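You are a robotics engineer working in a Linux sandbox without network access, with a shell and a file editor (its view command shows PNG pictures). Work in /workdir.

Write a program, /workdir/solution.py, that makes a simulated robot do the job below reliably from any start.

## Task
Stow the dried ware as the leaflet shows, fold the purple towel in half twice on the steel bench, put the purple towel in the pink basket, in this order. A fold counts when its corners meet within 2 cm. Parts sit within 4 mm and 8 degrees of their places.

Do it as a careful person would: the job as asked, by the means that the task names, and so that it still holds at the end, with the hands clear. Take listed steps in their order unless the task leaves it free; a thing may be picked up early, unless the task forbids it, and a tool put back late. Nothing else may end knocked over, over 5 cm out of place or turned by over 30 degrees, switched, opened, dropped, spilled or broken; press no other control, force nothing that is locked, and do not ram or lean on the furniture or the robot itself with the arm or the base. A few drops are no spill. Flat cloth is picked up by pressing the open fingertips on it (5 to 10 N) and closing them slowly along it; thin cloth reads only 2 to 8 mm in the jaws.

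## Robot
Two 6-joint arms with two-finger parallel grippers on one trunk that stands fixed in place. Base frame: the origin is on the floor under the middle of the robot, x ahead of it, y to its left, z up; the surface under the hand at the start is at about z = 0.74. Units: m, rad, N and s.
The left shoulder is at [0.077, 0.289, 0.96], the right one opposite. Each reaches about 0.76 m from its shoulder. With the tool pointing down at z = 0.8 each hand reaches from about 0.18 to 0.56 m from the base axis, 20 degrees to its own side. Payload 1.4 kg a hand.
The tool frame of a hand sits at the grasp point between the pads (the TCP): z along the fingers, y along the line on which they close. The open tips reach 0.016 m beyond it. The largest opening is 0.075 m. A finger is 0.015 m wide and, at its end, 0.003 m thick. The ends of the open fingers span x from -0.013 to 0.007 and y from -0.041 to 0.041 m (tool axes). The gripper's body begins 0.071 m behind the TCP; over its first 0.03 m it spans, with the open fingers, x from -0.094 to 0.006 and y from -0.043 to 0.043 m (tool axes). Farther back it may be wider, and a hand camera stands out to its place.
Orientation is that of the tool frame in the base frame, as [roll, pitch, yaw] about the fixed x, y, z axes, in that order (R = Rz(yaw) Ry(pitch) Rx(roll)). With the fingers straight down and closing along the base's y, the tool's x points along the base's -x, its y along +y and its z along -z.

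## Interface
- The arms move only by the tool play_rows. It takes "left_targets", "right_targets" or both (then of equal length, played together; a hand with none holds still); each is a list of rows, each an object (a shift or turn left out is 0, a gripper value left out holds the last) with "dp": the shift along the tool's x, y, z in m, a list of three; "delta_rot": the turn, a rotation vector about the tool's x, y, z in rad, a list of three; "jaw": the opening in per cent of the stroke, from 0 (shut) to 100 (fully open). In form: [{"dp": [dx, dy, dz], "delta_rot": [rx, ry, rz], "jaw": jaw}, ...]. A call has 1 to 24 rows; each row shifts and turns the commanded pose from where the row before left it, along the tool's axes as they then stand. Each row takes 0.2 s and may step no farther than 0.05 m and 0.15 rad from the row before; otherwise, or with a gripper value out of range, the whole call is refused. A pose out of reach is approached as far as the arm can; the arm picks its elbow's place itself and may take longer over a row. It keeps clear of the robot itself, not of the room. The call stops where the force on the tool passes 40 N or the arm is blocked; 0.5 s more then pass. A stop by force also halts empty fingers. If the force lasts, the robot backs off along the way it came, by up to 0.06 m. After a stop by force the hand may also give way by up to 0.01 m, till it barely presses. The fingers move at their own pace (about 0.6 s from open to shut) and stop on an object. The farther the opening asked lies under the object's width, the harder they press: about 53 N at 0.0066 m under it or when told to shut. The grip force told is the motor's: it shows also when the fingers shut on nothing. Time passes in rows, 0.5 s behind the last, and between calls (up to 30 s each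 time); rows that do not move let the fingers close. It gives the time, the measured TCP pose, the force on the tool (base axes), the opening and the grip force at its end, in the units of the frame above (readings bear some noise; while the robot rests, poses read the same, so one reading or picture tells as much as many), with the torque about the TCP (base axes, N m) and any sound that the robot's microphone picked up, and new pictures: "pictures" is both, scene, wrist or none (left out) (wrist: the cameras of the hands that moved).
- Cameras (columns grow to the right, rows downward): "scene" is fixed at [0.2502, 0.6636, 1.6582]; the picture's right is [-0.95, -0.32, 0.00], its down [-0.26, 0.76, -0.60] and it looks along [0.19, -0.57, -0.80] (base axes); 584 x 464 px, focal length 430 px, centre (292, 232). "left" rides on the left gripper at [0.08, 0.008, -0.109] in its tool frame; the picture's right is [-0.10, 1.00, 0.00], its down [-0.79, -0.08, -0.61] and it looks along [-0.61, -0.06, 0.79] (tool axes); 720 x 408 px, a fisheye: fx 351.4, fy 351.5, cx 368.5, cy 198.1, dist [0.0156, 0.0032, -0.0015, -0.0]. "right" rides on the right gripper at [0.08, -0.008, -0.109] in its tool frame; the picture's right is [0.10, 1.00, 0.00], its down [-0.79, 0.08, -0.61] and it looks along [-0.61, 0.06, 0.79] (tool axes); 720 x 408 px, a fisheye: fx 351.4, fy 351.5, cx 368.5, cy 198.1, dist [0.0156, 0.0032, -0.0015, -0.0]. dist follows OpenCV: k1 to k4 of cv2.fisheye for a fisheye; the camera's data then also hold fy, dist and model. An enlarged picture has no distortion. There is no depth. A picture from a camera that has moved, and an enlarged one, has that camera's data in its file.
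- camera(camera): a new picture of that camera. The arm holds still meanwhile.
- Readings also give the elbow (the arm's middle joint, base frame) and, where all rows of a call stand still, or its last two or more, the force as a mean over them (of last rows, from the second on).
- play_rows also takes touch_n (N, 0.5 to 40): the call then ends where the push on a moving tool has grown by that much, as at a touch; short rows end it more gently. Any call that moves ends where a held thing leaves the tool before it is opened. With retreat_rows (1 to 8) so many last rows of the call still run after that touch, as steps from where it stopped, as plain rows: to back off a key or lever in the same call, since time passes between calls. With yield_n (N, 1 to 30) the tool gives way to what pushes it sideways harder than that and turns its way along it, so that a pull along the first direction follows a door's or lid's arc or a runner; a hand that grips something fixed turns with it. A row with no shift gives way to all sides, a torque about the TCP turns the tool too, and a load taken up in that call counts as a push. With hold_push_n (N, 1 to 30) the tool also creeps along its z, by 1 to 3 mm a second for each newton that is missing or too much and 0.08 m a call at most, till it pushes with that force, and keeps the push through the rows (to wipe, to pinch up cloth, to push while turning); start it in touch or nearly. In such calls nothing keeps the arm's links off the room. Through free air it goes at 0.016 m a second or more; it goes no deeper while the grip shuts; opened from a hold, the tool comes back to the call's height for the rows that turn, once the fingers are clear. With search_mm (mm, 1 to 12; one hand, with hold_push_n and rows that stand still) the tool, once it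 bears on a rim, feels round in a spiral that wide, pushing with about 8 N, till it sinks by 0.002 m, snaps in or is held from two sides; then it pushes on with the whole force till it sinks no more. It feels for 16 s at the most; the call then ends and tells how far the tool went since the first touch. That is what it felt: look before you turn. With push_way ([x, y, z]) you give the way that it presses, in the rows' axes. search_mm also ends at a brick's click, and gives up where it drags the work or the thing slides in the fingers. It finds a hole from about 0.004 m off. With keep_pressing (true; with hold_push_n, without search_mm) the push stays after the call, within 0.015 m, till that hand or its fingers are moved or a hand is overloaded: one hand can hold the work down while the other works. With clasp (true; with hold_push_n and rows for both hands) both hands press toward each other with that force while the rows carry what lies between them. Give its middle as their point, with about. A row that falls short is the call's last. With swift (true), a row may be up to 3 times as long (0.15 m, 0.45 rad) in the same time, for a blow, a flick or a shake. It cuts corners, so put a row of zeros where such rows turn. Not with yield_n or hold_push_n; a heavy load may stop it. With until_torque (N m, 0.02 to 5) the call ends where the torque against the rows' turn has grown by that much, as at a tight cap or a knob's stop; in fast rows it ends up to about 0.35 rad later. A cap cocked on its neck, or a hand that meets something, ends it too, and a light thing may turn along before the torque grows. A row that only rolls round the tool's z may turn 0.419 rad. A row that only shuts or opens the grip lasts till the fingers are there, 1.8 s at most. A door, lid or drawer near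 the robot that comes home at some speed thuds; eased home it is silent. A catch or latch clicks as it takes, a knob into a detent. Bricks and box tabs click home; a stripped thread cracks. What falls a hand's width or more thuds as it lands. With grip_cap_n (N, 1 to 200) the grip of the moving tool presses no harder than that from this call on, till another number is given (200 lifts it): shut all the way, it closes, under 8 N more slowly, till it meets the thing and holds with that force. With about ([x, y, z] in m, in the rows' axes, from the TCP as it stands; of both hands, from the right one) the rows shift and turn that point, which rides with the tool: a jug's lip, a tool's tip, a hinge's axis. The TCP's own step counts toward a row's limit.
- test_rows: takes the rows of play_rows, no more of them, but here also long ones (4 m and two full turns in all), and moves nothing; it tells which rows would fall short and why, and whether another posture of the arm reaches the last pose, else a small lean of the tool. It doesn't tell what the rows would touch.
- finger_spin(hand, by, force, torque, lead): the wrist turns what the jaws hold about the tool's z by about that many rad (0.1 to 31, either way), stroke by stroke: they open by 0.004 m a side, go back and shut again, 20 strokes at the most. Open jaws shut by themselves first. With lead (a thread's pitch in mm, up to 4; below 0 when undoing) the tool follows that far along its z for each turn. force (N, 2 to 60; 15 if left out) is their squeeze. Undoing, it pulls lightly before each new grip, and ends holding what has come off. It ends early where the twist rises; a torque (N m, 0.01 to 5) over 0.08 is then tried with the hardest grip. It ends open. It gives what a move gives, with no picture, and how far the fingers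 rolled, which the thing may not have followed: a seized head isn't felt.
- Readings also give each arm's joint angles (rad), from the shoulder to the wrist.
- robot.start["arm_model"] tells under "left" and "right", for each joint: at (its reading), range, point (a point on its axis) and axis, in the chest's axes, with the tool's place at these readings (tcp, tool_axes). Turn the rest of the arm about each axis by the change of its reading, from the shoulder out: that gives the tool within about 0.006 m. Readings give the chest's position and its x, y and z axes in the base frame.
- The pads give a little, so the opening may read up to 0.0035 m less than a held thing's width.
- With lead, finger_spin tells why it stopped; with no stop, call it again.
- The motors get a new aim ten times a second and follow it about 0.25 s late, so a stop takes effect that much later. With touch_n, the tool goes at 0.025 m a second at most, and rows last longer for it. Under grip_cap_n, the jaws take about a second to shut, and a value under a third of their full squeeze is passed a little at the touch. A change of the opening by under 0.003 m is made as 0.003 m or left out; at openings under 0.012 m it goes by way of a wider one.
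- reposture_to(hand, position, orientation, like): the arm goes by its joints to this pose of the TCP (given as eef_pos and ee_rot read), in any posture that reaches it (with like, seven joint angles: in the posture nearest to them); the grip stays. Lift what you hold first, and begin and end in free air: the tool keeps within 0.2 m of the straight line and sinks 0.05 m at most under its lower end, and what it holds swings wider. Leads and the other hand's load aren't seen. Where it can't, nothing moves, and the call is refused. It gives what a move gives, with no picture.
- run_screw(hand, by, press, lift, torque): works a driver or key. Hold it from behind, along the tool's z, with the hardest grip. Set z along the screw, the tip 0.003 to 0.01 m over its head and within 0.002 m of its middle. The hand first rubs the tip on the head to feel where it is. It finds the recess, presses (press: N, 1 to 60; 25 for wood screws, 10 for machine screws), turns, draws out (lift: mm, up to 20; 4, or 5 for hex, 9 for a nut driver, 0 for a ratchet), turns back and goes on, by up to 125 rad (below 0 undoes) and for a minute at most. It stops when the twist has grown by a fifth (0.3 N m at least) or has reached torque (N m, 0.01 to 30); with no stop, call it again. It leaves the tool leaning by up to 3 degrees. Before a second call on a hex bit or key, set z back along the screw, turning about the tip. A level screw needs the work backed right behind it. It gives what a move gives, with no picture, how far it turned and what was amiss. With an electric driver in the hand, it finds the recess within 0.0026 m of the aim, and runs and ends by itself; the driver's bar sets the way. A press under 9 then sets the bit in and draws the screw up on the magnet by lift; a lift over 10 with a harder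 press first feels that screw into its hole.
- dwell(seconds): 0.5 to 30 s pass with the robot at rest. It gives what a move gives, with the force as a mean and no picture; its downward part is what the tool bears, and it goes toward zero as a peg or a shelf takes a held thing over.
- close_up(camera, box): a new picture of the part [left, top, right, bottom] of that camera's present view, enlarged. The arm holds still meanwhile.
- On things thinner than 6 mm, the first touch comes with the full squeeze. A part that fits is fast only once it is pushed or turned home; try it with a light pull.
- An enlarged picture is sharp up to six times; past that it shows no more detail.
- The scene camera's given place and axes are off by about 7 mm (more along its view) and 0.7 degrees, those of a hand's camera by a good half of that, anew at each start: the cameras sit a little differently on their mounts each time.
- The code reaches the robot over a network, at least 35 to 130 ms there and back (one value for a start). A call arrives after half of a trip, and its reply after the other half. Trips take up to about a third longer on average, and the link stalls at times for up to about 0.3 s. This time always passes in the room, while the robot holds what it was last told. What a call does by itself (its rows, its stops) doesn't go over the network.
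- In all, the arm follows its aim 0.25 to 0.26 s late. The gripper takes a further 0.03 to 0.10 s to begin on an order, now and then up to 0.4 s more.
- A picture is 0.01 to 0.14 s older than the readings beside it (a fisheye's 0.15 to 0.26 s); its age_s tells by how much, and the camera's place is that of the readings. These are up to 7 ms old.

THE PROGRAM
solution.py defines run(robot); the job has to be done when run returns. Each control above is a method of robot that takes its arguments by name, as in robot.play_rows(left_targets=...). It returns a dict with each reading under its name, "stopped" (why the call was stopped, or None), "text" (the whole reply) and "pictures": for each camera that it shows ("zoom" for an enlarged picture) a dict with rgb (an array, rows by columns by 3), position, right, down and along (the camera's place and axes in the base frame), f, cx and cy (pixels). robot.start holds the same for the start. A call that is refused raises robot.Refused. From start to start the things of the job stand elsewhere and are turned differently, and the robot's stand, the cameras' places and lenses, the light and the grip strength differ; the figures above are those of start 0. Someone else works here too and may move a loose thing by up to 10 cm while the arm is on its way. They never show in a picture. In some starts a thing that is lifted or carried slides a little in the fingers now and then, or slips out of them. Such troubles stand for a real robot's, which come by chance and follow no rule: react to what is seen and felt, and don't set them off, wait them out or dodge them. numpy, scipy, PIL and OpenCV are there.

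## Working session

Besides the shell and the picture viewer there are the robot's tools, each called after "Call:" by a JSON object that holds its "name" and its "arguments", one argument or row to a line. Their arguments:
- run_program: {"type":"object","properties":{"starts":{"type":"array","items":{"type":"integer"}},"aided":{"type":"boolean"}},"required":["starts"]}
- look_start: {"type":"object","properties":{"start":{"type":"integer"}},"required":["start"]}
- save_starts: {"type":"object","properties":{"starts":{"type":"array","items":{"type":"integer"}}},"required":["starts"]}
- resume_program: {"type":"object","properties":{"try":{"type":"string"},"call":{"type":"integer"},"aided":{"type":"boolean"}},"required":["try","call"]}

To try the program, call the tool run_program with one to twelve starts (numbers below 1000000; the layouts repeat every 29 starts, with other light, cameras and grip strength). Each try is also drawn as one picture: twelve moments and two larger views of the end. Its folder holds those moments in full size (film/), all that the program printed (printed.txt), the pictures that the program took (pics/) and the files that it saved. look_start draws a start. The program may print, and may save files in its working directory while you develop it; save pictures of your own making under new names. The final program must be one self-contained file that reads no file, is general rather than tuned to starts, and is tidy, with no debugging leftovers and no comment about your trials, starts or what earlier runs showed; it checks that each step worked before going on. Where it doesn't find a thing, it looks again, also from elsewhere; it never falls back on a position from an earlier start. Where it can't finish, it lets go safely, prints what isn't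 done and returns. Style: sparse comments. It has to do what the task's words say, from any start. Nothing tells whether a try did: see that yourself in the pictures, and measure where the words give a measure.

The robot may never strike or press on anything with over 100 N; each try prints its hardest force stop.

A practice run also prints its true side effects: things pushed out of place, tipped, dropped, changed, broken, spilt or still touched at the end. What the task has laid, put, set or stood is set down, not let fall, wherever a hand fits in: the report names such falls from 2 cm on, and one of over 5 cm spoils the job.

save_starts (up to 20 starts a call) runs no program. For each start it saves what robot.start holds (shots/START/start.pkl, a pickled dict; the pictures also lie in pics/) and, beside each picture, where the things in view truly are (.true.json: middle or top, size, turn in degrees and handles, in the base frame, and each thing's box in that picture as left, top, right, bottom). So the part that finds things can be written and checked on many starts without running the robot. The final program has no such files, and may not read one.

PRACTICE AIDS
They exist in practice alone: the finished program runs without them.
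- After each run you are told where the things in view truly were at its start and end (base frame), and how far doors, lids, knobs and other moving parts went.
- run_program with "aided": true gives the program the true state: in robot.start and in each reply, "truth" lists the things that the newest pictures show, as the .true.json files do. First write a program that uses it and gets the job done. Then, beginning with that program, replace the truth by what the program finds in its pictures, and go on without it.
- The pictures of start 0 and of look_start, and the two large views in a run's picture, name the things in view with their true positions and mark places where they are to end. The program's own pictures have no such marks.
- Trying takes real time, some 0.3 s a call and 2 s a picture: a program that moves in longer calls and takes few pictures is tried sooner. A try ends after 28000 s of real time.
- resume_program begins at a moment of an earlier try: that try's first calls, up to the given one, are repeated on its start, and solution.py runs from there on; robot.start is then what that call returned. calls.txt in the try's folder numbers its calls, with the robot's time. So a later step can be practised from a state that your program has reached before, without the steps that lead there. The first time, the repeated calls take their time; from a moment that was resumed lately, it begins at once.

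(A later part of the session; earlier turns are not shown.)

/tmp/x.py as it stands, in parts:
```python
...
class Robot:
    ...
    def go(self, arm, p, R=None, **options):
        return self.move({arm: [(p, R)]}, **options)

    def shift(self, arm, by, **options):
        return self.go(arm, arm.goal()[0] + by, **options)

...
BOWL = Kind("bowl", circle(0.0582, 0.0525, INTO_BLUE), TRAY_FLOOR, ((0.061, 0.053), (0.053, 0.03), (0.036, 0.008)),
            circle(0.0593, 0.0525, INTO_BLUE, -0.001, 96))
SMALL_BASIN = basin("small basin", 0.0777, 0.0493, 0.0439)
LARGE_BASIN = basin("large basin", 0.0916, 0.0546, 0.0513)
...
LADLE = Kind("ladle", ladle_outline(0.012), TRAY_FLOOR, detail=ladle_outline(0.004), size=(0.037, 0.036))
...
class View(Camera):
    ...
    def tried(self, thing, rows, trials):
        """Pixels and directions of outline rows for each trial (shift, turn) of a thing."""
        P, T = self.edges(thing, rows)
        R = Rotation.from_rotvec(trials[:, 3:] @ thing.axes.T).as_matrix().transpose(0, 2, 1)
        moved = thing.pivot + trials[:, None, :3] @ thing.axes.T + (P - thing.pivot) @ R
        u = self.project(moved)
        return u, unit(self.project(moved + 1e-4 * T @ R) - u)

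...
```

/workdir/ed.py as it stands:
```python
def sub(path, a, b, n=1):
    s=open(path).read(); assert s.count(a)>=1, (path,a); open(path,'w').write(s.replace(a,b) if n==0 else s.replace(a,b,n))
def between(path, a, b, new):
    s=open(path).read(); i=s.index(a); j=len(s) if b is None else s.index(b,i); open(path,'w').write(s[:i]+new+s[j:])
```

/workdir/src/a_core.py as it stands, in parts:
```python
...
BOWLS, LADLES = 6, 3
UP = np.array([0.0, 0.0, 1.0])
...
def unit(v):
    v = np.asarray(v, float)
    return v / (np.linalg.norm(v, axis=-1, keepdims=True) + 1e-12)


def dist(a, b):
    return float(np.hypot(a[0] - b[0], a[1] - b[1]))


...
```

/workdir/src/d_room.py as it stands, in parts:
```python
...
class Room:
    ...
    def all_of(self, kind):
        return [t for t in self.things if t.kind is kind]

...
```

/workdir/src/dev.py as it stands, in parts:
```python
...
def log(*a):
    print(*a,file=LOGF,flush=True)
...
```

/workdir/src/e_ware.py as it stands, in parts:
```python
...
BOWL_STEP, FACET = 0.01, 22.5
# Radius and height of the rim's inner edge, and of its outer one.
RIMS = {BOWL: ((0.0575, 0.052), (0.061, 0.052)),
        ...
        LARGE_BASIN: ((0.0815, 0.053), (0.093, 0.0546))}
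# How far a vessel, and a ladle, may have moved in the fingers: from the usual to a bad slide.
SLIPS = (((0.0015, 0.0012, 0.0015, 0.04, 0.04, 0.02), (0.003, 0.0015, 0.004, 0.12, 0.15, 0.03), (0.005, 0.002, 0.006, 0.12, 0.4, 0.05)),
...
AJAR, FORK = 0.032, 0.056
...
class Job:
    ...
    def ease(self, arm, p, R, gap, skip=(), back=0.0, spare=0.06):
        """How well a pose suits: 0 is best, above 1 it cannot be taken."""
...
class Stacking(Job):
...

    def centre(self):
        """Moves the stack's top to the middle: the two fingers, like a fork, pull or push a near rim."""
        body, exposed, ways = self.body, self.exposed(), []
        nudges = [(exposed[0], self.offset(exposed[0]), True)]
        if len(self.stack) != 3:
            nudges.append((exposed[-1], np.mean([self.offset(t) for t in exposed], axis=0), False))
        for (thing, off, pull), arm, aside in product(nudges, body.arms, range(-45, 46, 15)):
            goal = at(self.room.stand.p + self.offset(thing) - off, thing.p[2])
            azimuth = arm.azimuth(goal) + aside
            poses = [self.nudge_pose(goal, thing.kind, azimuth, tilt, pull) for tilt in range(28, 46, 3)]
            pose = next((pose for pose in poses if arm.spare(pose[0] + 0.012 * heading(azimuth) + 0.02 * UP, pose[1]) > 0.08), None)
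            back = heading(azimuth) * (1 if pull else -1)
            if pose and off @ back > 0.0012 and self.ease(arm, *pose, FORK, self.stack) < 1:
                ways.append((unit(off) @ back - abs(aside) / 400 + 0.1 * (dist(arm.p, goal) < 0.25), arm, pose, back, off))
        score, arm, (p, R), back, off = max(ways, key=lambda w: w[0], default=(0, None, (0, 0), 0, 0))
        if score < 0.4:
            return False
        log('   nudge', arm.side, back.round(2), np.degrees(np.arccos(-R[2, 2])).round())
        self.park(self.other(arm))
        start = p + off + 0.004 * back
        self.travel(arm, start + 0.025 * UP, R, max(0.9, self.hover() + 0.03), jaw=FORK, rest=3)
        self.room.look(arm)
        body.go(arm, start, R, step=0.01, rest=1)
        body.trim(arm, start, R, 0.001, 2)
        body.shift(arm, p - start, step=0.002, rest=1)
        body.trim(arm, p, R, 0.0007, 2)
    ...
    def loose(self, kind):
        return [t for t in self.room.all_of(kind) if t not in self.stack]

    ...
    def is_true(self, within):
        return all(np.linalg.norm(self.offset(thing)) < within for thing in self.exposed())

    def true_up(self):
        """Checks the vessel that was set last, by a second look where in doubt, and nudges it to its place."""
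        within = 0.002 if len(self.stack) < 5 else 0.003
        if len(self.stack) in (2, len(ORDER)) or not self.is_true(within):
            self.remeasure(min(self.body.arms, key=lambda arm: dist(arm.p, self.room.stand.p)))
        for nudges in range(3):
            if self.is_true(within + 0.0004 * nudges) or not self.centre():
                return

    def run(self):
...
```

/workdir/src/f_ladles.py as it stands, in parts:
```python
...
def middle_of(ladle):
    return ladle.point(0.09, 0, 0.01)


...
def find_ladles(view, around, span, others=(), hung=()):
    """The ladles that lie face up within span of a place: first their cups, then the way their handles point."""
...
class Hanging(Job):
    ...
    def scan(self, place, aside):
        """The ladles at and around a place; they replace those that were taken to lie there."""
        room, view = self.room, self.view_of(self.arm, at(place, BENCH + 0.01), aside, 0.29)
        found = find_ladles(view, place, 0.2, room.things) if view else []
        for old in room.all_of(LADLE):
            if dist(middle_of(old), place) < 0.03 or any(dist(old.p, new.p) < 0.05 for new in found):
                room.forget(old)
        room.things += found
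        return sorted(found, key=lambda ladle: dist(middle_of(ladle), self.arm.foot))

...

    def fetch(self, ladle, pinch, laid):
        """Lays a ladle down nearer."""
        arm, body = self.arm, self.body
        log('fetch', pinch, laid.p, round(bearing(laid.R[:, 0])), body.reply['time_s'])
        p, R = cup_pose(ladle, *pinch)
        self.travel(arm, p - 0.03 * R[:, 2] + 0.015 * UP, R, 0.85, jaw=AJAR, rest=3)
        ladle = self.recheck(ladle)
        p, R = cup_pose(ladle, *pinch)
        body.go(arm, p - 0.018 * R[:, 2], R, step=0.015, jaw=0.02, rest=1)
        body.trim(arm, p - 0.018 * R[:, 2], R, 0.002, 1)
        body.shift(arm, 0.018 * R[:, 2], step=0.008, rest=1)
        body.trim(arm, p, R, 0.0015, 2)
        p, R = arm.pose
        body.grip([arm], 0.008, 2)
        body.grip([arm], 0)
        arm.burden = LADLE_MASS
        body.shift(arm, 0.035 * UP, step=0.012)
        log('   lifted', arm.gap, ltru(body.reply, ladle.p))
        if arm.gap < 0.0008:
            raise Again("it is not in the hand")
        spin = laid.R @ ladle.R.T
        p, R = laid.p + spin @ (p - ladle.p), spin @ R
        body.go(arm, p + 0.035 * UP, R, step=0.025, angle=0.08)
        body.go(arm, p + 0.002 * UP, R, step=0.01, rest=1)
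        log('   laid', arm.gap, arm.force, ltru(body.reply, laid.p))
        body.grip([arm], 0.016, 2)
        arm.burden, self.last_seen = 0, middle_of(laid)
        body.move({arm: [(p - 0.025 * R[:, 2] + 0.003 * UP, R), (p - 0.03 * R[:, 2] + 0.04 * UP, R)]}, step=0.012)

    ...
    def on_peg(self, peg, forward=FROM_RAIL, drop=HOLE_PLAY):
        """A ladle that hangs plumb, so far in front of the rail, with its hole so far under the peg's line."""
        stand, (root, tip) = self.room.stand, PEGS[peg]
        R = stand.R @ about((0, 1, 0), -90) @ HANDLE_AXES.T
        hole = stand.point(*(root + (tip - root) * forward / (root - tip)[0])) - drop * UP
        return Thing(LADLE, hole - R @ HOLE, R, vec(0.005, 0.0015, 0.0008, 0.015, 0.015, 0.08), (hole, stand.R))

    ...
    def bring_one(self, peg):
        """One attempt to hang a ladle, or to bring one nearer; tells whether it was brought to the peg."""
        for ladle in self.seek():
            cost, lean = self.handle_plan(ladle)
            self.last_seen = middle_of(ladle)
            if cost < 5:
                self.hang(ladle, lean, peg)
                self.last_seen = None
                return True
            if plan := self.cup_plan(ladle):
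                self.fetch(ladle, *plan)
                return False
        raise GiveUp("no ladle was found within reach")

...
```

```bash
cd /workdir && cat src/g_shape.py src/g_towel.py
```

```text
SIDE = 0.275
AHEAD, ASIDE = vec(1, 0, 0), vec(0, 1, 0)


def straight(points):
    """The middle of some points, the direction from the first to the last, and how far they stray from that line."""
    middle = points.mean(0)
    way = np.linalg.svd(points - middle, full_matrices=False)[2][0]
    return middle, way * np.sign(way @ (points[-1] - points[0])), np.abs(np.cross(points - middle, way)[:, 2]).max()


def crossing(a, way_a, b, way_b):
    return a + way_a * np.cross(b - a, way_b)[2] / (np.cross(way_a, way_b)[2] + 1e-12)


class Corner:
    """A corner of an outline, with the edges that leave it clockwise and anticlockwise."""

    def __init__(self, shape, index):
        (a, self.back, stray_a), (b, self.forth, stray_b) = (
            straight(shape.outline.take(index + s * np.arange(5, 29), 0, mode="wrap")) for s in (-1, 1))
        self.index, self.p = index, crossing(a, self.back, b, self.forth)
        self.angle = np.degrees(np.arccos(np.clip(self.back @ self.forth, -1, 1)))
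        self.blunt = np.linalg.norm(shape.outline - self.p, axis=1).min()
        self.stray = max(stray_a, stray_b)
        self.raised = (np.linalg.norm(shape.disputed - self.p, axis=1) < 0.025).sum() * Shape.CELL ** 2 / 0.05
        self.doubt = abs(self.angle - 90) / 40 + (self.blunt + self.stray + self.raised) / 0.012


class Shape:
    """The patch of a colour on a level: what some pictures show in that colour, and none in another."""

    CELL, HALF = 0.001, 300

    def __init__(self, views, around, colour=purple, z=BENCH + 0.003):
        self.origin = at(around, z) - self.HALF * self.CELL * vec(1, 1, 0)
        cells = self.places(np.dstack(np.indices((2 * self.HALF,) * 2)))
        yes, no = np.zeros((2, *cells.shape[:2]), bool)
        for view in views:
            u = view.project(cells)
            seen = view.sees(u) & (sample(view.room, u) > 0)
            coloured = sample(colour(view.rgb).astype(np.float32), u) > 0.5
            yes, no = yes | (seen & coloured), no | (seen & ~coloured)
        patch = cv2.morphologyEx((yes & ~no).astype(np.uint8), cv2.MORPH_CLOSE, np.ones((3, 3)))
        outline = max(cv2.findContours(patch, cv2.RETR_EXTERNAL, cv2.CHAIN_APPROX_NONE)[0], key=cv2.contourArea, default=None)
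        self.area = 0.0 if outline is None else cv2.contourArea(outline) * self.CELL ** 2
        if self.area < 0.001:
            raise Again("it is not in view")
        filled = cv2.drawContours(np.zeros_like(patch), [outline], 0, 1, -1)
        self.middle = self.places(np.argwhere(filled).mean(0))
        self.disputed = self.places(np.argwhere(yes & no & (filled == 0)))
        outline = ndimage.gaussian_filter1d(outline[:, 0, ::-1].astype(float), 1.5, axis=0, mode="wrap")
        length = np.r_[0, np.linalg.norm(np.diff(outline, axis=0), axis=1).cumsum()]
        outline = np.c_[[np.interp(np.arange(0, length[-1]), length, v) for v in outline.T]].T
        self.sure = ndimage.maximum_filter(no, 5)[tuple(outline.round().astype(int).T)]
        self.outline = self.places(outline)

    def places(self, cells):
        return self.origin + self.CELL * cells @ np.eye(3)[:2]

    def corners(self):
        """The outline's outward corners, anticlockwise."""
        before, after = (unit(np.roll(self.outline, 22 * s, 0) - np.roll(self.outline, 3 * s, 0)) for s in (1, -1))
        bend = np.arctan2(np.cross(after, before)[:, 2], -(before * after).sum(1))
        peaks = (bend > 0.8) & (bend == ndimage.maximum_filter1d(bend, 31, mode="wrap"))
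        peaks &= ndimage.minimum_filter1d(self.sure, 45, mode="wrap")
        return [Corner(self, i) for i in np.flatnonzero(peaks)]

    def box(self):
        """The middle, axes and sides (the longer first) of the least rectangle around it."""
        middle, sides, angle = cv2.minAreaRect(self.outline[:, :2].astype(np.float32))
        return at(middle, BENCH), about(UP, angle + 90 * (sides[0] < sides[1])), np.sort(sides)[::-1]


CORNER_GAP, LAYER, WIDTH = 0.035, 0.0013, 0.272
NUDGED = vec(0.004, 0.008, 0.0005, 1e-5, 1e-5, 0.03)
HANG, BASKET, BASKET_RIM, BASKET_FLOOR = 0.295, 0.2, BENCH + 0.032, BENCH + 0.004
# How far the towel's left end should stand out over the tray's rim: when spread, and after the second fold.
OVER, FREE = 0.008, 0.014
# By the number of layers: how far from the corner they are clamped, the overhang that this needs, and the finger's reach under them.
CLAMPS = {2: (0.062, (0.006, 0.019), 0.015), 4: (0.045, (0.007, 0.02), 0.028)}
# The hem's way over the first fold: ahead of its end, above it, and the fingers' tilt.
ARC = ((-0.108, 0.076, 0), (-0.062, 0.07, 3), (-0.025, 0.049, 6), (-0.003, 0.027, 8), (0.009, 0.011, 10), (0.017, 0, 10))


def tips(p, R):
    """The hand's pose that has the lower edge of the fingertips at p."""
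    return p - R @ vec(np.clip(-0.025 * R[2, 0], -0.004, 0.004), 0, TIP), R


def rolled(roll, facing=-90):
    """Tool axes: the fingers, one over the other, point toward facing and a little to its left."""
    return about(UP, facing + 90) @ about(AHEAD, -roll) @ tool(0, 18)


def trunk_gap(p, R):
    return hand_points(p, R, 0.03)[1][:, 0].min() - 0.185


def awkward(arm, p, R):
    """How ill a place of the fingertips suits an arm: above 3 it cannot be taken."""
    pose = tips(p, R)
    spare = arm.spare(*pose)
    return max(0, 0.3 - spare) + 9 * (spare < 0.08) - 150 * min(0, trunk_gap(*pose))


class Pinch:
    """A pinch across the hem, by a corner; the hem runs along, the side edge inward."""

    def __init__(self, arm, corner, inward, along, swing, lean):
        along = unit(along + np.cross(inward, UP) * np.sign(np.cross(inward, UP) @ along))
        inward = unit(inward - along * (inward @ along))
        self.arm, self.swing, self.lean = arm, swing, lean
        self.p, self.R = at(corner, BENCH + 0.002) + 0.0125 * inward + 0.014 * along, tool(bearing(along) + swing, lean)
        # Where on the cloth the inner finger takes hold.
        inner = self.p - corner + about(UP, swing) @ inward * CORNER_GAP / 2
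        self.depth, self.margin = inner @ inward, inner @ along
        self.cost = awkward(arm, self.p, self.R) + (swing / 35) ** 2 + abs(lean - 12) / 50

    def hung(self, middle):
        """The fingertips' place and axes that hold the hem taut about a middle."""
        sign = self.arm.sign
        return middle + (SIDE / 2 - self.margin - 0.001) * sign * ASIDE, tool(np.clip(self.swing, -10, 10) - 90 * sign, 15)


class Hem:
    """Two neighbouring corners; the left hand is for the first."""

    def __init__(self, shape, first, second):
        self.shape, self.corners = shape, (first, second)
        self.middle, chord = (first.p + second.p) / 2, first.p - second.p
        self.yaw = wrap(bearing(chord) - 90)
        length = (second.index - first.index) % len(shape.outline) * Shape.CELL
        self.doubt = (first.doubt + second.doubt + abs(length - SIDE) / 0.03 + abs(self.yaw) / 150
                      + 9 * (not 0.15 < np.linalg.norm(chord) < SIDE + 0.012))

    def pinches(self, arms, middle=None, spin=0.0, leans=(12, 2, 22)):
        """The best pinch for each hand, as the hem lies or after a slide."""
        R, middle = about(UP, spin), self.middle if middle is None else middle
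        return [min((Pinch(arm, middle + R @ (c.p - self.middle), *(R @ e for e in (c.back, c.forth)[::arm.sign]), swing, lean)
                     for swing in range(-20, 21, 10) for lean in leans), key=lambda pinch: pinch.cost)
                for arm, c in zip(arms, self.corners)]


class Cloth(Job):
    """Looking at cloth, and pinching, carrying and sliding it."""

    def __init__(self, room):
        super().__init__(room)
        self.tray = max(room.all_of(TRAY), key=lambda tray: tray.p[1])
        self.far = min(room.stand.p[0] - 0.125, 0.48)
        self.lane = self.rim + OVER + 0.009 - SIDE / 2
        self.last_seen = at(np.median(room.cloth, axis=0) if len(room.cloth) else (self.far - 0.15, self.lane), BENCH)

    @property
    def rim(self):
        """Where the tray's rim runs beside the towel."""
        return self.tray.point(self.far - 0.12 - self.tray.p[0], -0.155, 0)[1]

    def replace_tray(self, shift=0 * UP):
        """The tray is light: where a finger has pushed it, later pictures have to find its place anew."""
        things, old = self.room.things, self.tray
        self.tray = things[things.index(old)] = Thing(TRAY, old.p + shift, old.R, NUDGED)

    def overlook(self, place):
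        """Both hands look at a place, from its two sides."""
        paths = {}
        for arm in self.body.arms:
            p = vec(np.clip(place[0] + 0.04, 0.3, self.far - 0.03), np.clip(place[1], -0.3, 0.15) + 0.2 * arm.sign, 0.96)
            paths[arm] = [arm.leaned(at(arm.p, max(arm.p[2], 0.9)), arm.R), arm.leaned(p, tool(-45 * arm.sign), 0.1)]
        self.body.move({arm: path[:1] for arm, path in paths.items()})
        self.body.move({arm: path[1:] for arm, path in paths.items()}, jaw=0, rest=3)
        return [self.room.look(arm) for arm in self.body.arms]

    def see(self):
        """The towel's whole outline."""
        sweep = [vec(x, self.lane + y, BENCH) for y in (0, 0.25, -0.25) for x in (0.3, self.far)]
        for place in [self.last_seen, *sweep]:
            views = []
            with suppress(Again):
                for again in range(3):
                    views += self.overlook(place)
                    shape = Shape(views, place)
                    whole = shape.sure.mean() > 0.97
                    if whole and (again or dist(shape.middle, place) < 0.06):
                        self.last_seen = shape.middle
                        keep('see', self, views, shape)
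                        return shape
                    place = shape.middle if whole else shape.outline[~shape.sure].mean(0)
        raise GiveUp("the towel was not found")

    def corner_near(self, views, p, within, z=0.003):
        """The corner at a place, from the first picture that shows it clearly."""
        found = []
        for view in views:
            with suppress(Again):
                shape = Shape([view], p, z=BENCH + z)
                keep('corner', self, [view], shape)
                found += sorted((c for c in shape.corners() if dist(c.p, p) < within), key=lambda c: dist(c.p, p) + 0.005 * c.doubt)[:1]
            if found and found[-1].doubt < 0.8:
                break
        if not found:
            raise Again("a corner is not where it should be")
        return min(found, key=lambda c: c.doubt)

    def sighted(self, views, p):
        """A raised corner, where the pictures' rays to it meet."""
        rays = [unit(self.corner_near([view], p, 0.04, 0.01).p - view.p) for view in views]
        across = [np.eye(3) - np.outer(ray, ray) for ray in rays]
        return np.linalg.solve(sum(across), sum(M @ view.p for M, view in zip(across, views)))

    def hover(self, places, gap):
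        """places: {arm: (fingertips' place, axes)}. Brings the open hands near them, and looks."""
        poses = {arm: tips(p + 0.03 * UP - 0.04 * R[:, 2], R) for arm, (p, R) in places.items()}
        self.body.move({arm: [(at(p, 0.86), R), (p, R)] for arm, (p, R) in poses.items()}, jaw=gap, rest=3)
        return [self.room.look(arm) for arm in places]

    def press(self, places, thick, push):
        """Sets the open fingertips on the cloth; gives the options that keep them pressed."""
        body, poses = self.body, {arm: tips(p + (0.012 + thick) * UP, R) for arm, (p, R) in places.items()}
        body.move({arm: [pose] for arm, pose in poses.items()}, step=0.02, rest=1)
        for arm, pose in poses.items():
            body.trim(arm, *pose, 0.0015, 1)
        body.move({arm: [(arm.goal()[0] - (0.012 + 0.7 * thick) * UP, None)] for arm in poses}, step=0.005)
        options = {"hold_push_n": push, "push_way": unit(sum(-R[2] for _, R in places.values())).tolist()}
        body.play({arm: [{}] * 4 for arm in poses}, **options)
        return options

    def pinch(self, places, thick=0.0, push=6, drift=0 * UP):
        """Presses, and closes the fingers slowly along the cloth; the hand follows by drift per metre of gap."""
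        options = self.press(places, thick, push)
        for _ in range(4):
            gap = max(arm.gap for arm in places)
            with suppress(Again):
                self.body.grip(list(places), 0, int(gap / 0.004) + 1, drift * gap, **options)
                break
        tlog('pinched', self.body.reply, self.room)

    def slide_jaws(self, arm, gap, still, **options):
        """Brings the jaws to a gap; the finger that lies toward still keeps its place."""
        side = arm.R[:, 1] * np.sign(arm.R[:, 1] @ still)
        for _ in range(3):
            with suppress(Again):
                change = arm.gap - gap
                return self.body.grip([arm], gap, int(abs(change) / 0.004) + 1, side * change / 2, **options)

    def clamp(self, corner, edge, layers, skew=0.0):
        """The left hand takes all layers flat between its fingers, where they stand out over the tray's rim. Its lower finger
        gets deeper under them by pushing the rim ahead. Gives the place of the fingertips on the cloth."""
        body, arm, (inset, _, bite) = self.body, self.body.left, CLAMPS[layers]
        here, wide = vec(corner[0] - inset, self.rim, BENCH), 0.04 + 0.005 * layers
        push = np.clip(self.rim + bite - edge, 0.001 * (layers - 2), 0.004 * layers - 0.0005)

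        def pose(out, z, gap=wide, roll=64):
            """By the place of the lower fingertip."""
            R = rolled(roll, skew - 90)
            return here + vec(0, out, z) - R @ vec(0.002, gap / 2 + 0.002, TIP), R

        self.park(body.right)
        self.travel(arm, *pose(0.055, 0.03), 0.88, jaw=wide, rest=3)
        self.room.look(arm)
        here[1], out = self.rim, 0.0095 - push
        rel('before', here, self, AHEAD, ASIDE, 'ABCD'); trayerr(self)
        body.go(arm, *pose(0.035, 0.0072), step=0.01, rest=1)
        body.trim(arm, *pose(0.035, 0.0062), 0.001, 1)
        body.shift(arm, (out - 0.035) * ASIDE, step=0.004, rest=1)
        body.trim(arm, *pose(out, 0.0062), 0.002, 1)
        self.replace_tray(min(0, (arm.p - pose(0.006, 0)[0])[1]) * ASIDE)
        log('   REL in', ((arm.p - pose(0, 0)[0]) * 1e3).round(1), arm.force); trayerr(self)
        body.go(arm, *pose(out, 0.015), step=0.003)
        stages = np.linspace((out, 0.015, wide, 64), (out - 0.006, 0.015, 0, 52), 13)[1:]
        with suppress(Again):
            body.play({arm: [arm.row_to(arm.chain.pose(arm.solve(*pose(*stage))[0]), stage[2]) for stage in stages] + [{}]})
        rel('shut', here, self, AHEAD, ASIDE, 'ABCD'); log('   REL gap %.1f' % (1e3 * arm.gap), ((arm.p + TIP * arm.R[:, 2] - here) * 1e3).round(1))
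        if arm.gap < (layers - 0.5) * LAYER:
            self.slip_off(arm, ASIDE)
            raise Again("not all layers are in the fingers")
        return arm.p + TIP * arm.R[:, 2]

    def slip_off(self, arm, way):
        """Opens, and draws the lower finger out from under the cloth."""
< truncated lines 284-329 >
...ist(goal, arm.p) > 0.0015:
                self.body.go(arm, arm.goal()[0] + at(goal - arm.p, 0), tool(facing + spin, lean), step=0.008, angle=0.06, rest=2, **options)
            log('   slid', ((arm.p - goal) * 1e3).round(1)[:2])
        self.body.shift(arm, 0.07 * UP, step=0.015)
        self.body.anchor([arm])
        self.last_seen = end


class Folding(Cloth):
    """Spreads and folds the towel, and puts it in the basket."""

    def hem_of(self, shape):
        corners = [c for c in shape.corners() if c.doubt < 1.5]
        hem = min((Hem(shape, a, b) for a, b in product(corners, corners) if a is not b), key=lambda h: h.doubt, default=None)
        log('   hems', sorted(round(float(Hem(shape, a, b).doubt), 2) for a, b in product(corners, corners) if a is not b)[:3])
        return hem if hem and hem.doubt < 4 else None

    def arrange(self, hem):
        """Slides the towel to where both hands can take its hem."""
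        places = [(vec(x, self.lane + y, BENCH), spin) for x in (0.3, 0.32) for y in (-0.03, 0, 0.03)
                  for spin in np.arange(-30, 31, 10) - hem.yaw]
        middle, spin = min(places, key=lambda o: sum(p.cost for p in hem.pinches(self.body.arms, *o, (12,)))
                           + 2 * dist(o[0], hem.middle) + abs(o[1]) / 200)
        end = middle + about(UP, spin) @ (hem.shape.middle - hem.middle)
        self.slide(hem.shape.middle, end, np.clip(spin, -90, 90))

    def lay_half(self, pinches, aside=0.0, step=0.02):
        """Hangs the towel free, and lays its lower half down."""
        tops = {p.arm: p.hung(vec(self.far, self.lane + aside, BENCH + HANG)) for p in pinches}
        self.carry({arm: [(top - 0.04 * AHEAD, R), (top, R)] for arm, (top, R) in tops.items()}, step=0.025, rest=5)
        self.carry({arm: [(at(top, BENCH + 0.006) + vec(-(0.252 + 0.005 * (arm.sign > 0)) * np.sin(t), 0, 0.25 * np.cos(t)), R)
                          for t in np.radians([8, 22, 36, 50, 64])] for arm, (top, R) in tops.items()}, step=step, rest=3)

    def lay_out(self, pinches):
        """Lifts the towel by its hem and lays half of it down, its left edge over the rim; gives the two corners that lie."""
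        tops, flat = [p.hung(vec(self.far, self.lane, BENCH + HANG)) for p in pinches], True
        self.carry({p.arm: [(p.p + 0.01 * UP, p.R), (p.p + 0.03 * UP, p.R)] for p in pinches}, step=0.01)
        self.body.anchor(self.body.arms)
        self.carry({p.arm: [(p.p + vec(0.03, 0, 0.07), p.R), (at((p.p + top) / 2, 0.93), blend((top, p.R), (top, R), 0.5)[1])]
                    for p, (top, R) in zip(pinches, tops)}, step=0.025, rest=0)
        for attempt in range(8):
            if not flat:
                # A corner that has caught on the rim keeps its crease till it has lain flat, beside the rim or beyond it.
                self.lay_half(pinches, (0.026, -0.028)[attempt % 2])
            self.lay_half(pinches, step=0.02 if flat else 0.045)
            views, middle = [self.room.snap(arm) for arm in self.body.arms], vec(self.far - 0.06, self.lane, BENCH)
            flat = False
            with suppress(Again):
                right = self.corner_near(views[::-1], middle - WIDTH / 2 * ASIDE, 0.06)
                short = self.rim + OVER - WIDTH - right.p[1]
                log('   far', right.p, round(right.doubt, 2), 'short %.0f' % (short * 1e3))
                rel('far', vec(0, self.rim, 0), self, AHEAD, ASIDE, 'AB')
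                self.lane += (0.8 if attempt == 0 else 0.6) * short
                left = self.sighted(views, right.p + WIDTH * ASIDE)
                log('   REL seen', ((np.array([right.p, left]) - (0, self.rim, BENCH)) * 1e3).round().ravel(), 'len %.0f' % (1e3 * dist(left, right.p)))
                flat = right.doubt < 1.3 and abs(dist(left, right.p) - WIDTH) < 0.009
                if flat and abs(short) < 0.0035 + 0.001 * attempt:
                    return at(left, BENCH), at(right.p, BENCH)
        raise Again("the towel does not lie flat")

    def first_fold(self, hem):
        """Tells whether it folded the towel, or had to slide it first."""
        arms, pinches = self.body.arms, hem.pinches(self.body.arms)
        log('   pinches', [(p.swing, p.lean, round(float(p.cost), 2)) for p in pinches])
        if max(p.cost for p in pinches) > 0.8:
            self.arrange(hem)
            return False
        views = self.hover({p.arm: (p.p, p.R) for p in pinches}, CORNER_GAP)
        for view, corner in zip(views, hem.corners):
            seen = self.corner_near([view], corner.p, 0.012).p
            log('   hover', ((seen - corner.p) * 1e3).round(1))
            corner.p = (corner.p + seen) / 2
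        pinches = hem.pinches(arms)
        self.pinch({p.arm: (p.p, p.R) for p in pinches})
        if max(arm.gap for arm in arms) > 3 * LAYER:
            raise Again("too much cloth is in the fingers")
        self.fold_over(pinches, self.lay_out(pinches))
        return True

    def fold_over(self, pinches, ends):
        """Lays the hem on the two corners that lie; the left one lies higher, on the rim."""
        arms, side = self.body.arms, unit(ends[0] - ends[1])
        way, paths = np.cross(side, UP), {}
        for p, end, height, short in zip(pinches, ends, (0.023, 0.014), (0.018, 0.01)):
            end = at(end, BENCH + height) - (p.depth + short) * way + (0.0045 - p.margin * p.arm.sign) * side
            paths[p.arm] = [(end + x * way + z * UP, about(side, -tilt) @ p.arm.R) for x, z, tilt in ARC]
        self.carry(paths)
        # The inner fingers pin the cloth while the hem unfolds.
        options = self.press({arm: (path[-1][0] - 0.012 * UP, path[-1][1]) for arm, path in paths.items()}, 0.002, 4)
        tlog('  pressed', self.body.reply, self.room)
        self.body.grip(arms, 0.045, 10, 0.021 * way, **options)
        self.body.play({arm: [{}] * 2 for arm in arms}, **options)
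        tlog('  opened', self.body.reply, self.room)
        self.body.move({arm: [(arm.goal()[0] + 0.05 * UP, None)] for arm in arms}, step=0.01)
        self.body.anchor(arms)
        self.last_seen = (ends[0] + ends[1]) / 2 - SIDE / 4 * way

    def edges(self, view, *xs):
        """How far the towel's left end stands out at some places, by a picture from over the rim, where height does not mislead."""
        shape = Shape([view], vec(xs[0], self.rim, BENCH), z=BENCH + 0.016)
        keep('edge', self, [view], shape)
        strips = [shape.outline[(abs(shape.outline[:, 0] - x) < 0.01) & shape.sure, 1] for x in xs]
        if not all(map(len, strips)):
            raise Again("the towel's end is not seen")
        rel('true', vec(0, self.rim, 0), self, AHEAD, ASIDE, 'ABCD'); trayerr(self)
        out = [y[y > y.max() - 0.006].mean() for y in strips]
        log('   REL edge', ((np.array(out) - self.rim) * 1e3).round(1), (np.array(xs) * 1e3).round())
        return out

    def clampable(self, shape, layers):
        """The left end's far corner, its edge where it is clamped, and its skew, if it stands out over the rim by the right
        amount; else slides it so."""
        arm, (_, axes, _), (inset, (least, most), _) = self.body.left, shape.box(), CLAMPS[layers]
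        skew = wrap(2 * bearing(axes[:, 0]) - 180) / 2 * (layers == 2)
        x = shape.outline[shape.outline[:, 1] > shape.outline[:, 1].max() - 0.06, 0].max()
        if abs(skew) > 30 or abs(shape.outline[:, 1].max() - self.rim) > 0.12:
            raise GiveUp("the folded towel is out of place")
        self.travel(arm, vec(x - 0.085, self.rim + 0.008, 0.9), tool(), jaw=OPEN, rest=3)
        view = self.room.snap(arm)
        self.room.refit([view], self.tray, (16, 10, 6, 3))
        corner, edge = self.edges(self.room.take_in(view), x - 0.02, x - inset)
        if least < edge - self.rim < most and abs(skew) < 6:
            return vec(x, corner, BENCH), edge, skew
        short, pivot = self.rim + (least + most) / 2 - edge, vec(x - inset, edge, BENCH)
        # The cloth lags behind the fingers.
        short += -0.007 if short < 0 else 0.001 if layers == 2 else 0.006
        self.slide(shape.middle, pivot + short * ASIDE + about(UP, -skew) @ (shape.middle - pivot), -skew)

    def second_fold(self, corner, edge, skew):
        """The left hand hangs the strip by its left end, lays the other end over the rim, and folds it back."""
        arm, held = self.body.left, self.clamp(corner, edge, 2, skew)
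        here, reach = vec(held[0], self.rim, BENCH), edge - held[1] - 0.201
        path = lambda origin, *stages: {arm: [(origin + vec(0, y, z), rolled(roll)) for y, z, roll in stages]}
        self.carry(path(here, (-0.005, 0.05, 50), (-0.03, 0.15, 40)), rest=0)
        for _ in range(4):
            self.carry(path(here, (-0.03, HANG, 30)), rest=0)
            self.carry(path(here, (0.085, HANG, 30)), step=0.015, rest=6)
            rel('hung', here, self, AHEAD, ASIDE, 'ABCD')
            self.carry(path(here, (0.05, 0.255, 28), (-0.015, 0.225, 26), (-0.075, 0.19, 24), (-0.125, 0.14, 22), (reach, 0.1, 20)),
                       True, step=0.015)
            rel('laid', here, self, AHEAD, ASIDE, 'ABCD')
            self.carry(path(here, (-0.1, 0.115, 25), (-0.05, 0.1, 35)), step=0.014, rest=3)
            view = self.room.snap(arm)
            self.room.refit([view], self.tray, (16, 10, 6, 3))
            target, middle = self.edges(view, corner[0] - 0.015, corner[0] - 0.035)
            if 0.003 < middle - self.rim < 0.03:
                break
            reach += 0.5 * (self.rim + FREE - middle)
        end = vec(held[0] + 0.006, target - 0.8 * (corner[1] - held[1]), BENCH + 0.023)
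        log('   REL depth %.1f %.1f' % ((corner[1] - held[1]) * 1e3, (edge - held[1]) * 1e3))
        self.carry(path(end, (-0.03, 0.05, 50), (0, 0.022, 55), (0, 0, 55)), True, step=0.012)
        rel('tips', arm.p + TIP * arm.R[:, 2], self, AHEAD, ASIDE, 'ABCD')
        self.slip_off(arm, ASIDE)
        self.last_seen = end - SIDE / 4 * ASIDE

    def folds_in(self, shape, made):
        """How many of the folds that were made the outline bears out."""
        _, _, (long, short) = shape.box()
        log('   box', shape.box()[0], round(bearing(shape.box()[1][:, 0])), '%.0f %.0f' % (long * 1e3, short * 1e3), 'fill %.3f' % (shape.area / long / short))
        if shape.area < 0.8 * long * short or short < 0.11:
            return 0
        return 2 if made == 2 and long < 0.175 else 1 if made and abs(long - SIDE) < 0.022 and short < 0.158 else 0

    def find_basket(self):
        """The basket's middle, the heading of its sides, and the pictures that show it."""
        arm = self.body.left
        for x, y in product((0.03, -0.15), (0.22, 0.05, 0.35)):
            place, views = self.room.stand.point(x, y, BASKET_RIM - BENCH), []
            with suppress(Again):
                for aside in (0, 15, -15):
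                    views += filter(None, [self.view_of(arm, place, aside, 0.4)])
                    shape = Shape(views, place, pink, BASKET_RIM)
                    place, axes, sides = shape.box()
                    keep('basket', self, views, shape)
                    log('   basket', place, bearing(axes[:, 0]), sides, shape.sure.mean())
                    if shape.sure.mean() > 0.8 and sides[1] > 0.18:
                        # The near wall's outside widens the outline; the far rim is true.
                        facing = (bearing(axes[:, 0]) + 45) % 90 - 45
                        return place + heading(facing) * (((shape.outline - place) @ heading(facing)).max() - BASKET / 2), facing, views
        raise GiveUp("the basket was not found")

    def stow(self, corner, edge, basket, facing):
        """Takes the folded towel by its open end, and lays it in the basket with the spine trailing."""
        arm, way = self.body.left, heading(facing)
        log('CYC before', own(self, -90))
        held = self.clamp(corner, edge, 4)
        self.carry({arm: [(held + vec(0, y, z), rolled(52)) for y, z in ((-0.01, 0.04), (-0.04, 0.11), (-0.04, 0.17))]}, step=0.015, rest=0)
        log('CYC up    ', own(self, -90), arm.gap)
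        origin = at(basket + (SIDE / 4 - CLAMPS[4][0]) * np.cross(UP, way), BASKET_FLOOR)
        path = lambda *stages: {arm: [(origin + x * way + z * UP, rolled(roll, facing)) for x, z, roll in stages]}
        self.carry(path((-0.2, 0.185, 50)), step=0.025, angle=0.09, rest=3)
        keep('staged', self, [self.room.snap(arm)], None)
        self.carry(path((0.05, 0.185, 50)), step=0.025, rest=4)
        keep('staged', self, [self.room.snap(arm)], None)
        self.carry(path((0.05, 0.135, 50), (0.03, 0.1, 50), (-0.005, 0.055, 46), (-0.033, 0.022, 42), (-0.04, 0.011, 42)), True, step=0.01)
        rel('down', basket, self, way, np.cross(UP, way), 'ABCD')
        self.slip_off(arm, -0.8 * way)
        rel('left', basket, self, way, np.cross(UP, way), 'ABCD')
        log('CYC after ', own(self, facing))

    def check_basket(self):
        """Makes sure that the towel lies folded within the basket."""
        basket, facing, views = self.find_basket()
        shape = Shape(views, basket, z=BENCH + 0.02)
        keep('final', self, views, shape)
        log('   FINAL', shape.box()[2], np.abs((shape.outline - basket) @ about(UP, facing))[:, :2].max(0))
        if np.abs((shape.outline - basket) @ about(UP, facing))[:, :2].max() > BASKET / 2 - 0.006 or shape.box()[2][0] > 0.17:
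            raise GiveUp("the towel does not lie folded within the basket")

    def put_down(self):
        """After a mishap: lowers what is in the fingers, and lets go."""
        arms = [arm for arm in self.body.arms if 0.0008 < arm.gap < 0.015]
        for arm in self.body.arms:
            arm.aim = arm.read_pose()
        if arms:
            with suppress(Again):
                self.carry({arm: [(vec(max(arm.p[0] - 0.7 * (arm.p[2] - BENCH), 0.26), arm.p[1], BENCH + 0.012), arm.R)] for arm in arms})
        with suppress(Again):
            self.let_go([arm for arm in self.body.arms if arm.p[2] < 0.9] or self.body.arms, 0.04, 0.003 * UP)

    def run(self):
        folds = 0
        for _ in range(16):
            try:
                shape = self.see()
                folds = self.folds_in(shape, folds)
                if folds == 2:
                    if end := self.clampable(shape, 4):
                        self.stow(*end[:2], *self.find_basket()[:2])
                        return self.check_basket()
                elif folds == 1:
                    if end := self.clampable(shape, 2):
                        self.second_fold(*end)
                        folds = 2
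                elif hem := self.hem_of(shape):
                    folds = self.first_fold(hem)
                else:
                    self.slide(shape.middle, vec(self.far - 0.13, self.lane - 0.02, BENCH), 30)
            except Again as why:
                log('   AGAIN', why)
                self.put_down()
        raise GiveUp("the towel could not be folded")
```

```bash
cd /workdir && cat > /tmp/p1.py <<'EOF'
import sys; sys.path.insert(0,'/workdir')
from ed import *
f='src/f_ladles.py'
sub(f,"found = find_ladles(view, place, 0.2, room.things) if view else []","found = find_ladles(view, place, 0.2, room.things, [self.on_peg(i) for i in range(LADLES)]) if view else []")
sub(f,'''    def fetch(self, ladle, pinch, laid):
        """Lays a ladle down nearer."""''','''    def fetch(self, ladle, pinch, laid, lift):
        """Lays a ladle down nearer."""''')
sub(f,"body.shift(arm, 0.035 * UP, step=0.012)\n        log('   lifted'","body.shift(arm, lift * UP, step=0.012)\n        log('   lifted'")
sub(f,"body.go(arm, p + 0.035 * UP, R, step=0.025, angle=0.08)","body.go(arm, p + lift * UP, R, step=0.025, angle=0.08)")
sub(f,"""                self.fetch(ladle, *plan)
""","""                loose = sorted(self.room.all_of(LADLE), key=lambda other: dist(middle_of(other), self.arm.foot))
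                way_free = len(loose) >= LADLES - peg and loose[0] is ladle
                self.fetch(ladle, *plan, 0.035 if way_free else 0.075)
""")
f='src/e_ware.py'
between(f,"# Radius and height of the rim's inner edge","# How far a vessel, and a ladle",'''# Radius and height at which the fingers bear on the rim, from inside and from outside.
RIMS = {BOWL: ((0.0555, 0.052), (0.0605, 0.052)),
        SMALL_BASIN: ((0.0655, 0.0475), (0.079, 0.049)),
        LARGE_BASIN: ((0.0808, 0.053), (0.092, 0.0546))}
''')
sub(f,"def centre(self):","def centre(self, tried):")
sub(f,"""                ways.append((unit(off) @ back - abs(aside) / 400 + 0.1 * (dist(arm.p, goal) < 0.25), arm, pose, back, off))
        score, arm, (p, R), back, off = max(ways, key=lambda w: w[0], default=(0, None, (0, 0), 0, 0))
        if score < 0.4:
            return False
""","""                score = unit(off) @ back - abs(aside) / 400 + 0.1 * (dist(arm.p, goal) < 0.25)
                ways += [(score + 0.1 * pull - 0.3 * tried.count((arm, pull)), arm, pull, pose, back, off)] * (score > 0.4)
        if not ways:
            return False
        _, arm, pull, (p, R), back, off = max(ways, key=lambda w: w[0])
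        tried.append((arm, pull))
""")
sub(f,"""        for nudges in range(3):
            if self.is_true(within + 0.0004 * nudges) or not self.centre():
                return
""","""        tried = []
        while len(tried) < 5 and not self.is_true(within + 0.0003 * len(tried)) and self.centre(tried):
            pass
""")
EOF
python3 /tmp/p1.py && grep -n "score > 0.4" src/e_ware.py && cat strip.py && sed -n 284,330p src/g_towel.py | head -5; sed -n 205,260p src/g_towel.py
```

```text
321:                ways += [(score + 0.1 * pull - 0.3 * tried.count((arm, pull)), arm, pull, pose, back, off)] * (score > 0.4)
"builds the tidy solution from src/"
import glob,re,ast,sys
DEBUG=('log','tlog','keep','rel','trayerr','state','own')
src=''.join(open(f).read() for f in sorted(glob.glob('src/[a-h]_*.py')))
def dbg(n):
    if isinstance(n,ast.Expr) and isinstance(n.value,ast.Call) and getattr(n.value.func,'id','') in DEBUG: return True
    if isinstance(n,ast.If) and not n.orelse and all(map(dbg,n.body)): return True
    if isinstance(n,ast.Assign) and ast.unparse(n)=='self.views = views': return True
tree=ast.parse(src); drop=set(); keep=set()
for n in ast.walk(tree):
    if isinstance(n,ast.stmt) and dbg(n): drop|=set(range(n.lineno,n.end_lineno+1))
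out='\n'.join(l for i,l in enumerate(src.split('\n'),1) if i not in drop)
out=out.replace('except Again as why:\n','except Again:\n')
class T(ast.NodeTransformer):
    def visit(s,n):
        if isinstance(n,ast.stmt) and dbg(n): return None
        if isinstance(n,ast.ExceptHandler) and getattr(n.type,'id','')=='Again': n.name=None
        return s.generic_visit(n)
assert ast.dump(T().visit(tree))==ast.dump(ast.parse(out))
out=re.sub(r'\n{4,}','\n\n\n',out)
open(sys.argv[1] if len(sys.argv)>1 else 'solution.py','w').write(out)
import builtins
t=ast.parse(out); names={n.id for n in ast.walk(t) if isinstance(n,ast.Name) and isinstance(n.ctx,ast.Load)}
defs={n.id for n in ast.walk(t) if isinstance(n,ast.Name) and not isinstance(n.ctx,ast.Load)}|{n.name for n in ast.walk(t) if isinstance(n,(ast.FunctionDef,ast.ClassDef,ast.ExceptHandler))}|{n.arg for n in ast.walk(t) if isinstance(n,ast.arg)}|{a.asname or a.name for n in ast.walk(t) if isinstance(n,(ast.Import,ast.ImportFrom)) for a in n.names}
attrs={n.attr for n in ast.walk(t) if isinstance(n,ast.Attribute) and isinstance(n.ctx,ast.Load)}
print('undefined',names-defs-set(dir(builtins)),'unused',{d for d in defs-names-attrs if d and not d.startswith('_')},len(out.split('\n')),'lines, longest',max(map(len,out.split('\n'))))
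        self.carry({arm: [(top - 0.04 * AHEAD, R), (top, R)] for arm, (top, R) in tops.items()}, step=0.025, rest=5)
        self.carry({arm: [(at(top, BENCH + 0.006) + vec(-(0.252 + 0.005 * (arm.sign > 0)) * np.sin(t), 0, 0.25 * np.cos(t)), R)
                          for t in np.radians([8, 22, 36, 50, 64])] for arm, (top, R) in tops.items()}, step=step, rest=3)

    def lay_out(self, pinches):
            raise Again("not all layers are in the fingers")
        return arm.p + TIP * arm.R[:, 2]

    def slip_off(self, arm, way):
        """Opens, and draws the lower finger out from under the cloth."""
        self.slide_jaws(arm, 0.028, -UP)
        self.body.shift(arm, 0.02 * way + 0.002 * UP, step=0.005)
        self.body.shift(arm, 0.04 * UP - 0.04 * arm.R[:, 2], step=0.014)

    def held_at(self, arm, p, R):
        """The pose with the fingertips at p, leaned no more than reach and trunk need."""
        poses = (tips(p, about(ASIDE, tilt) @ R) for tilt in range(0, 41, 4))
        pose = next((pose for pose in poses if trunk_gap(*pose) > 0), tips(p, R))
        for _ in range(2):
            pose = tips(p, arm.leaned(*pose, 0.07)[1])
        return pose

    def carry(self, paths, exact=False, **options):
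        """paths: {arm: [(fingertips' place, axes), ...]}."""
        paths = {arm: [self.held_at(arm, *pose) for pose in path] for arm, path in paths.items()}
        self.body.move(paths, **{"step": 0.02, "jaw": 0, "rest": 1, **options})
        if exact: tlog('  carried', self.body.reply, self.room)
        if min(arm.gap for arm in paths) < 0.0008:
            raise Again("the towel is not in the fingers")
        for arm in paths if exact else ():
            self.body.trim(arm, *paths[arm][-1], 0.002, 1)

    def let_go(self, arms, gap, by, sweep=0 * UP):
        """Opens while the hands shift, so that the held edge has room to fall, and lifts them."""
        self.body.grip(arms, gap, 8, by)
        tlog('  opened', self.body.reply, self.room)
        self.body.move({arm: [(arm.goal()[0] + sweep + 0.003 * UP, None), (arm.goal()[0] + sweep + 0.05 * UP, None)]
                        for arm in arms}, step=0.01)
        self.body.anchor(arms)

    def slide(self, start, end, spin):
        """Presses the open fingertips on the towel, and moves and turns it on the bench."""
        start, end = at(start, BENCH + 0.003), at(end, BENCH + 0.003)
        cost, arm, facing, lean = min(
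            ((awkward(arm, start, tool(facing, lean)) + awkward(arm, end, tool(facing + spin, lean)) + lean / 100, arm, facing, lean)
             for arm in self.body.arms for facing in range(-135, 136, 15) for lean in (0, 12, 24)), key=lambda way: way[0])
        log('slide', start, end, spin, cost, arm.side, facing, lean)
        if cost > 3:
            raise Again("the towel is out of reach")
        self.park(self.other(arm))
        self.travel(arm, *tips(start + 0.07 * UP, tool(facing, lean)), jaw=OPEN)
        options = self.press({arm: (start, tool(facing, lean))}, 0.0, 5)
        tlog('  pressed', self.body.reply, self.room)
        goal = arm.p + tips(end, tool(facing + spin, lean))[0] - tips(start, tool(facing, lean))[0]
        for _ in range(2):
            if dist(goal, arm.p) > 0.0015:
                self.body.go(arm, arm.goal()[0] + at(goal - arm.p, 0), tool(facing + spin, lean), step=0.008, angle=0.06, rest=2, **options)
            log('   slid', ((arm.p - goal) * 1e3).round(1)[:2])
        self.body.shift(arm, 0.07 * UP, step=0.015)
        self.body.anchor([arm])
        self.last_seen = end
```

```bash
cd /workdir && cat > /tmp/p2.py <<'EOF'
import sys; sys.path.insert(0,'/workdir')
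from ed import *
f='src/e_ware.py'
between(f,"            if pose and off @ back > 0.0012 and","        if not ways:\n            return False\n        _, arm, pull",'''            score = unit(off) @ back - abs(aside) / 400 + 0.1 * (dist(arm.p, goal) < 0.25)
            if pose and score > 0.4 and off @ back > 0.0012 and self.ease(arm, *pose, FORK, self.stack) < 1:
                ways.append((score + 0.1 * pull - 0.3 * tried.count((arm, pull)), arm, pull, pose, back, off))
''')
sub(f,"""        while len(tried) < 5 and not self.is_true(within + 0.0003 * len(tried)) and self.centre(tried):
            pass
""","""        for nudges in range(5):
            if self.is_true(within + 0.0003 * nudges) or not self.centre(tried):
                return
""")
EOF
python3 /tmp/p2.py && python3 strip.py
```

```text
undefined set() unused set() 2409 lines, longest 140
```

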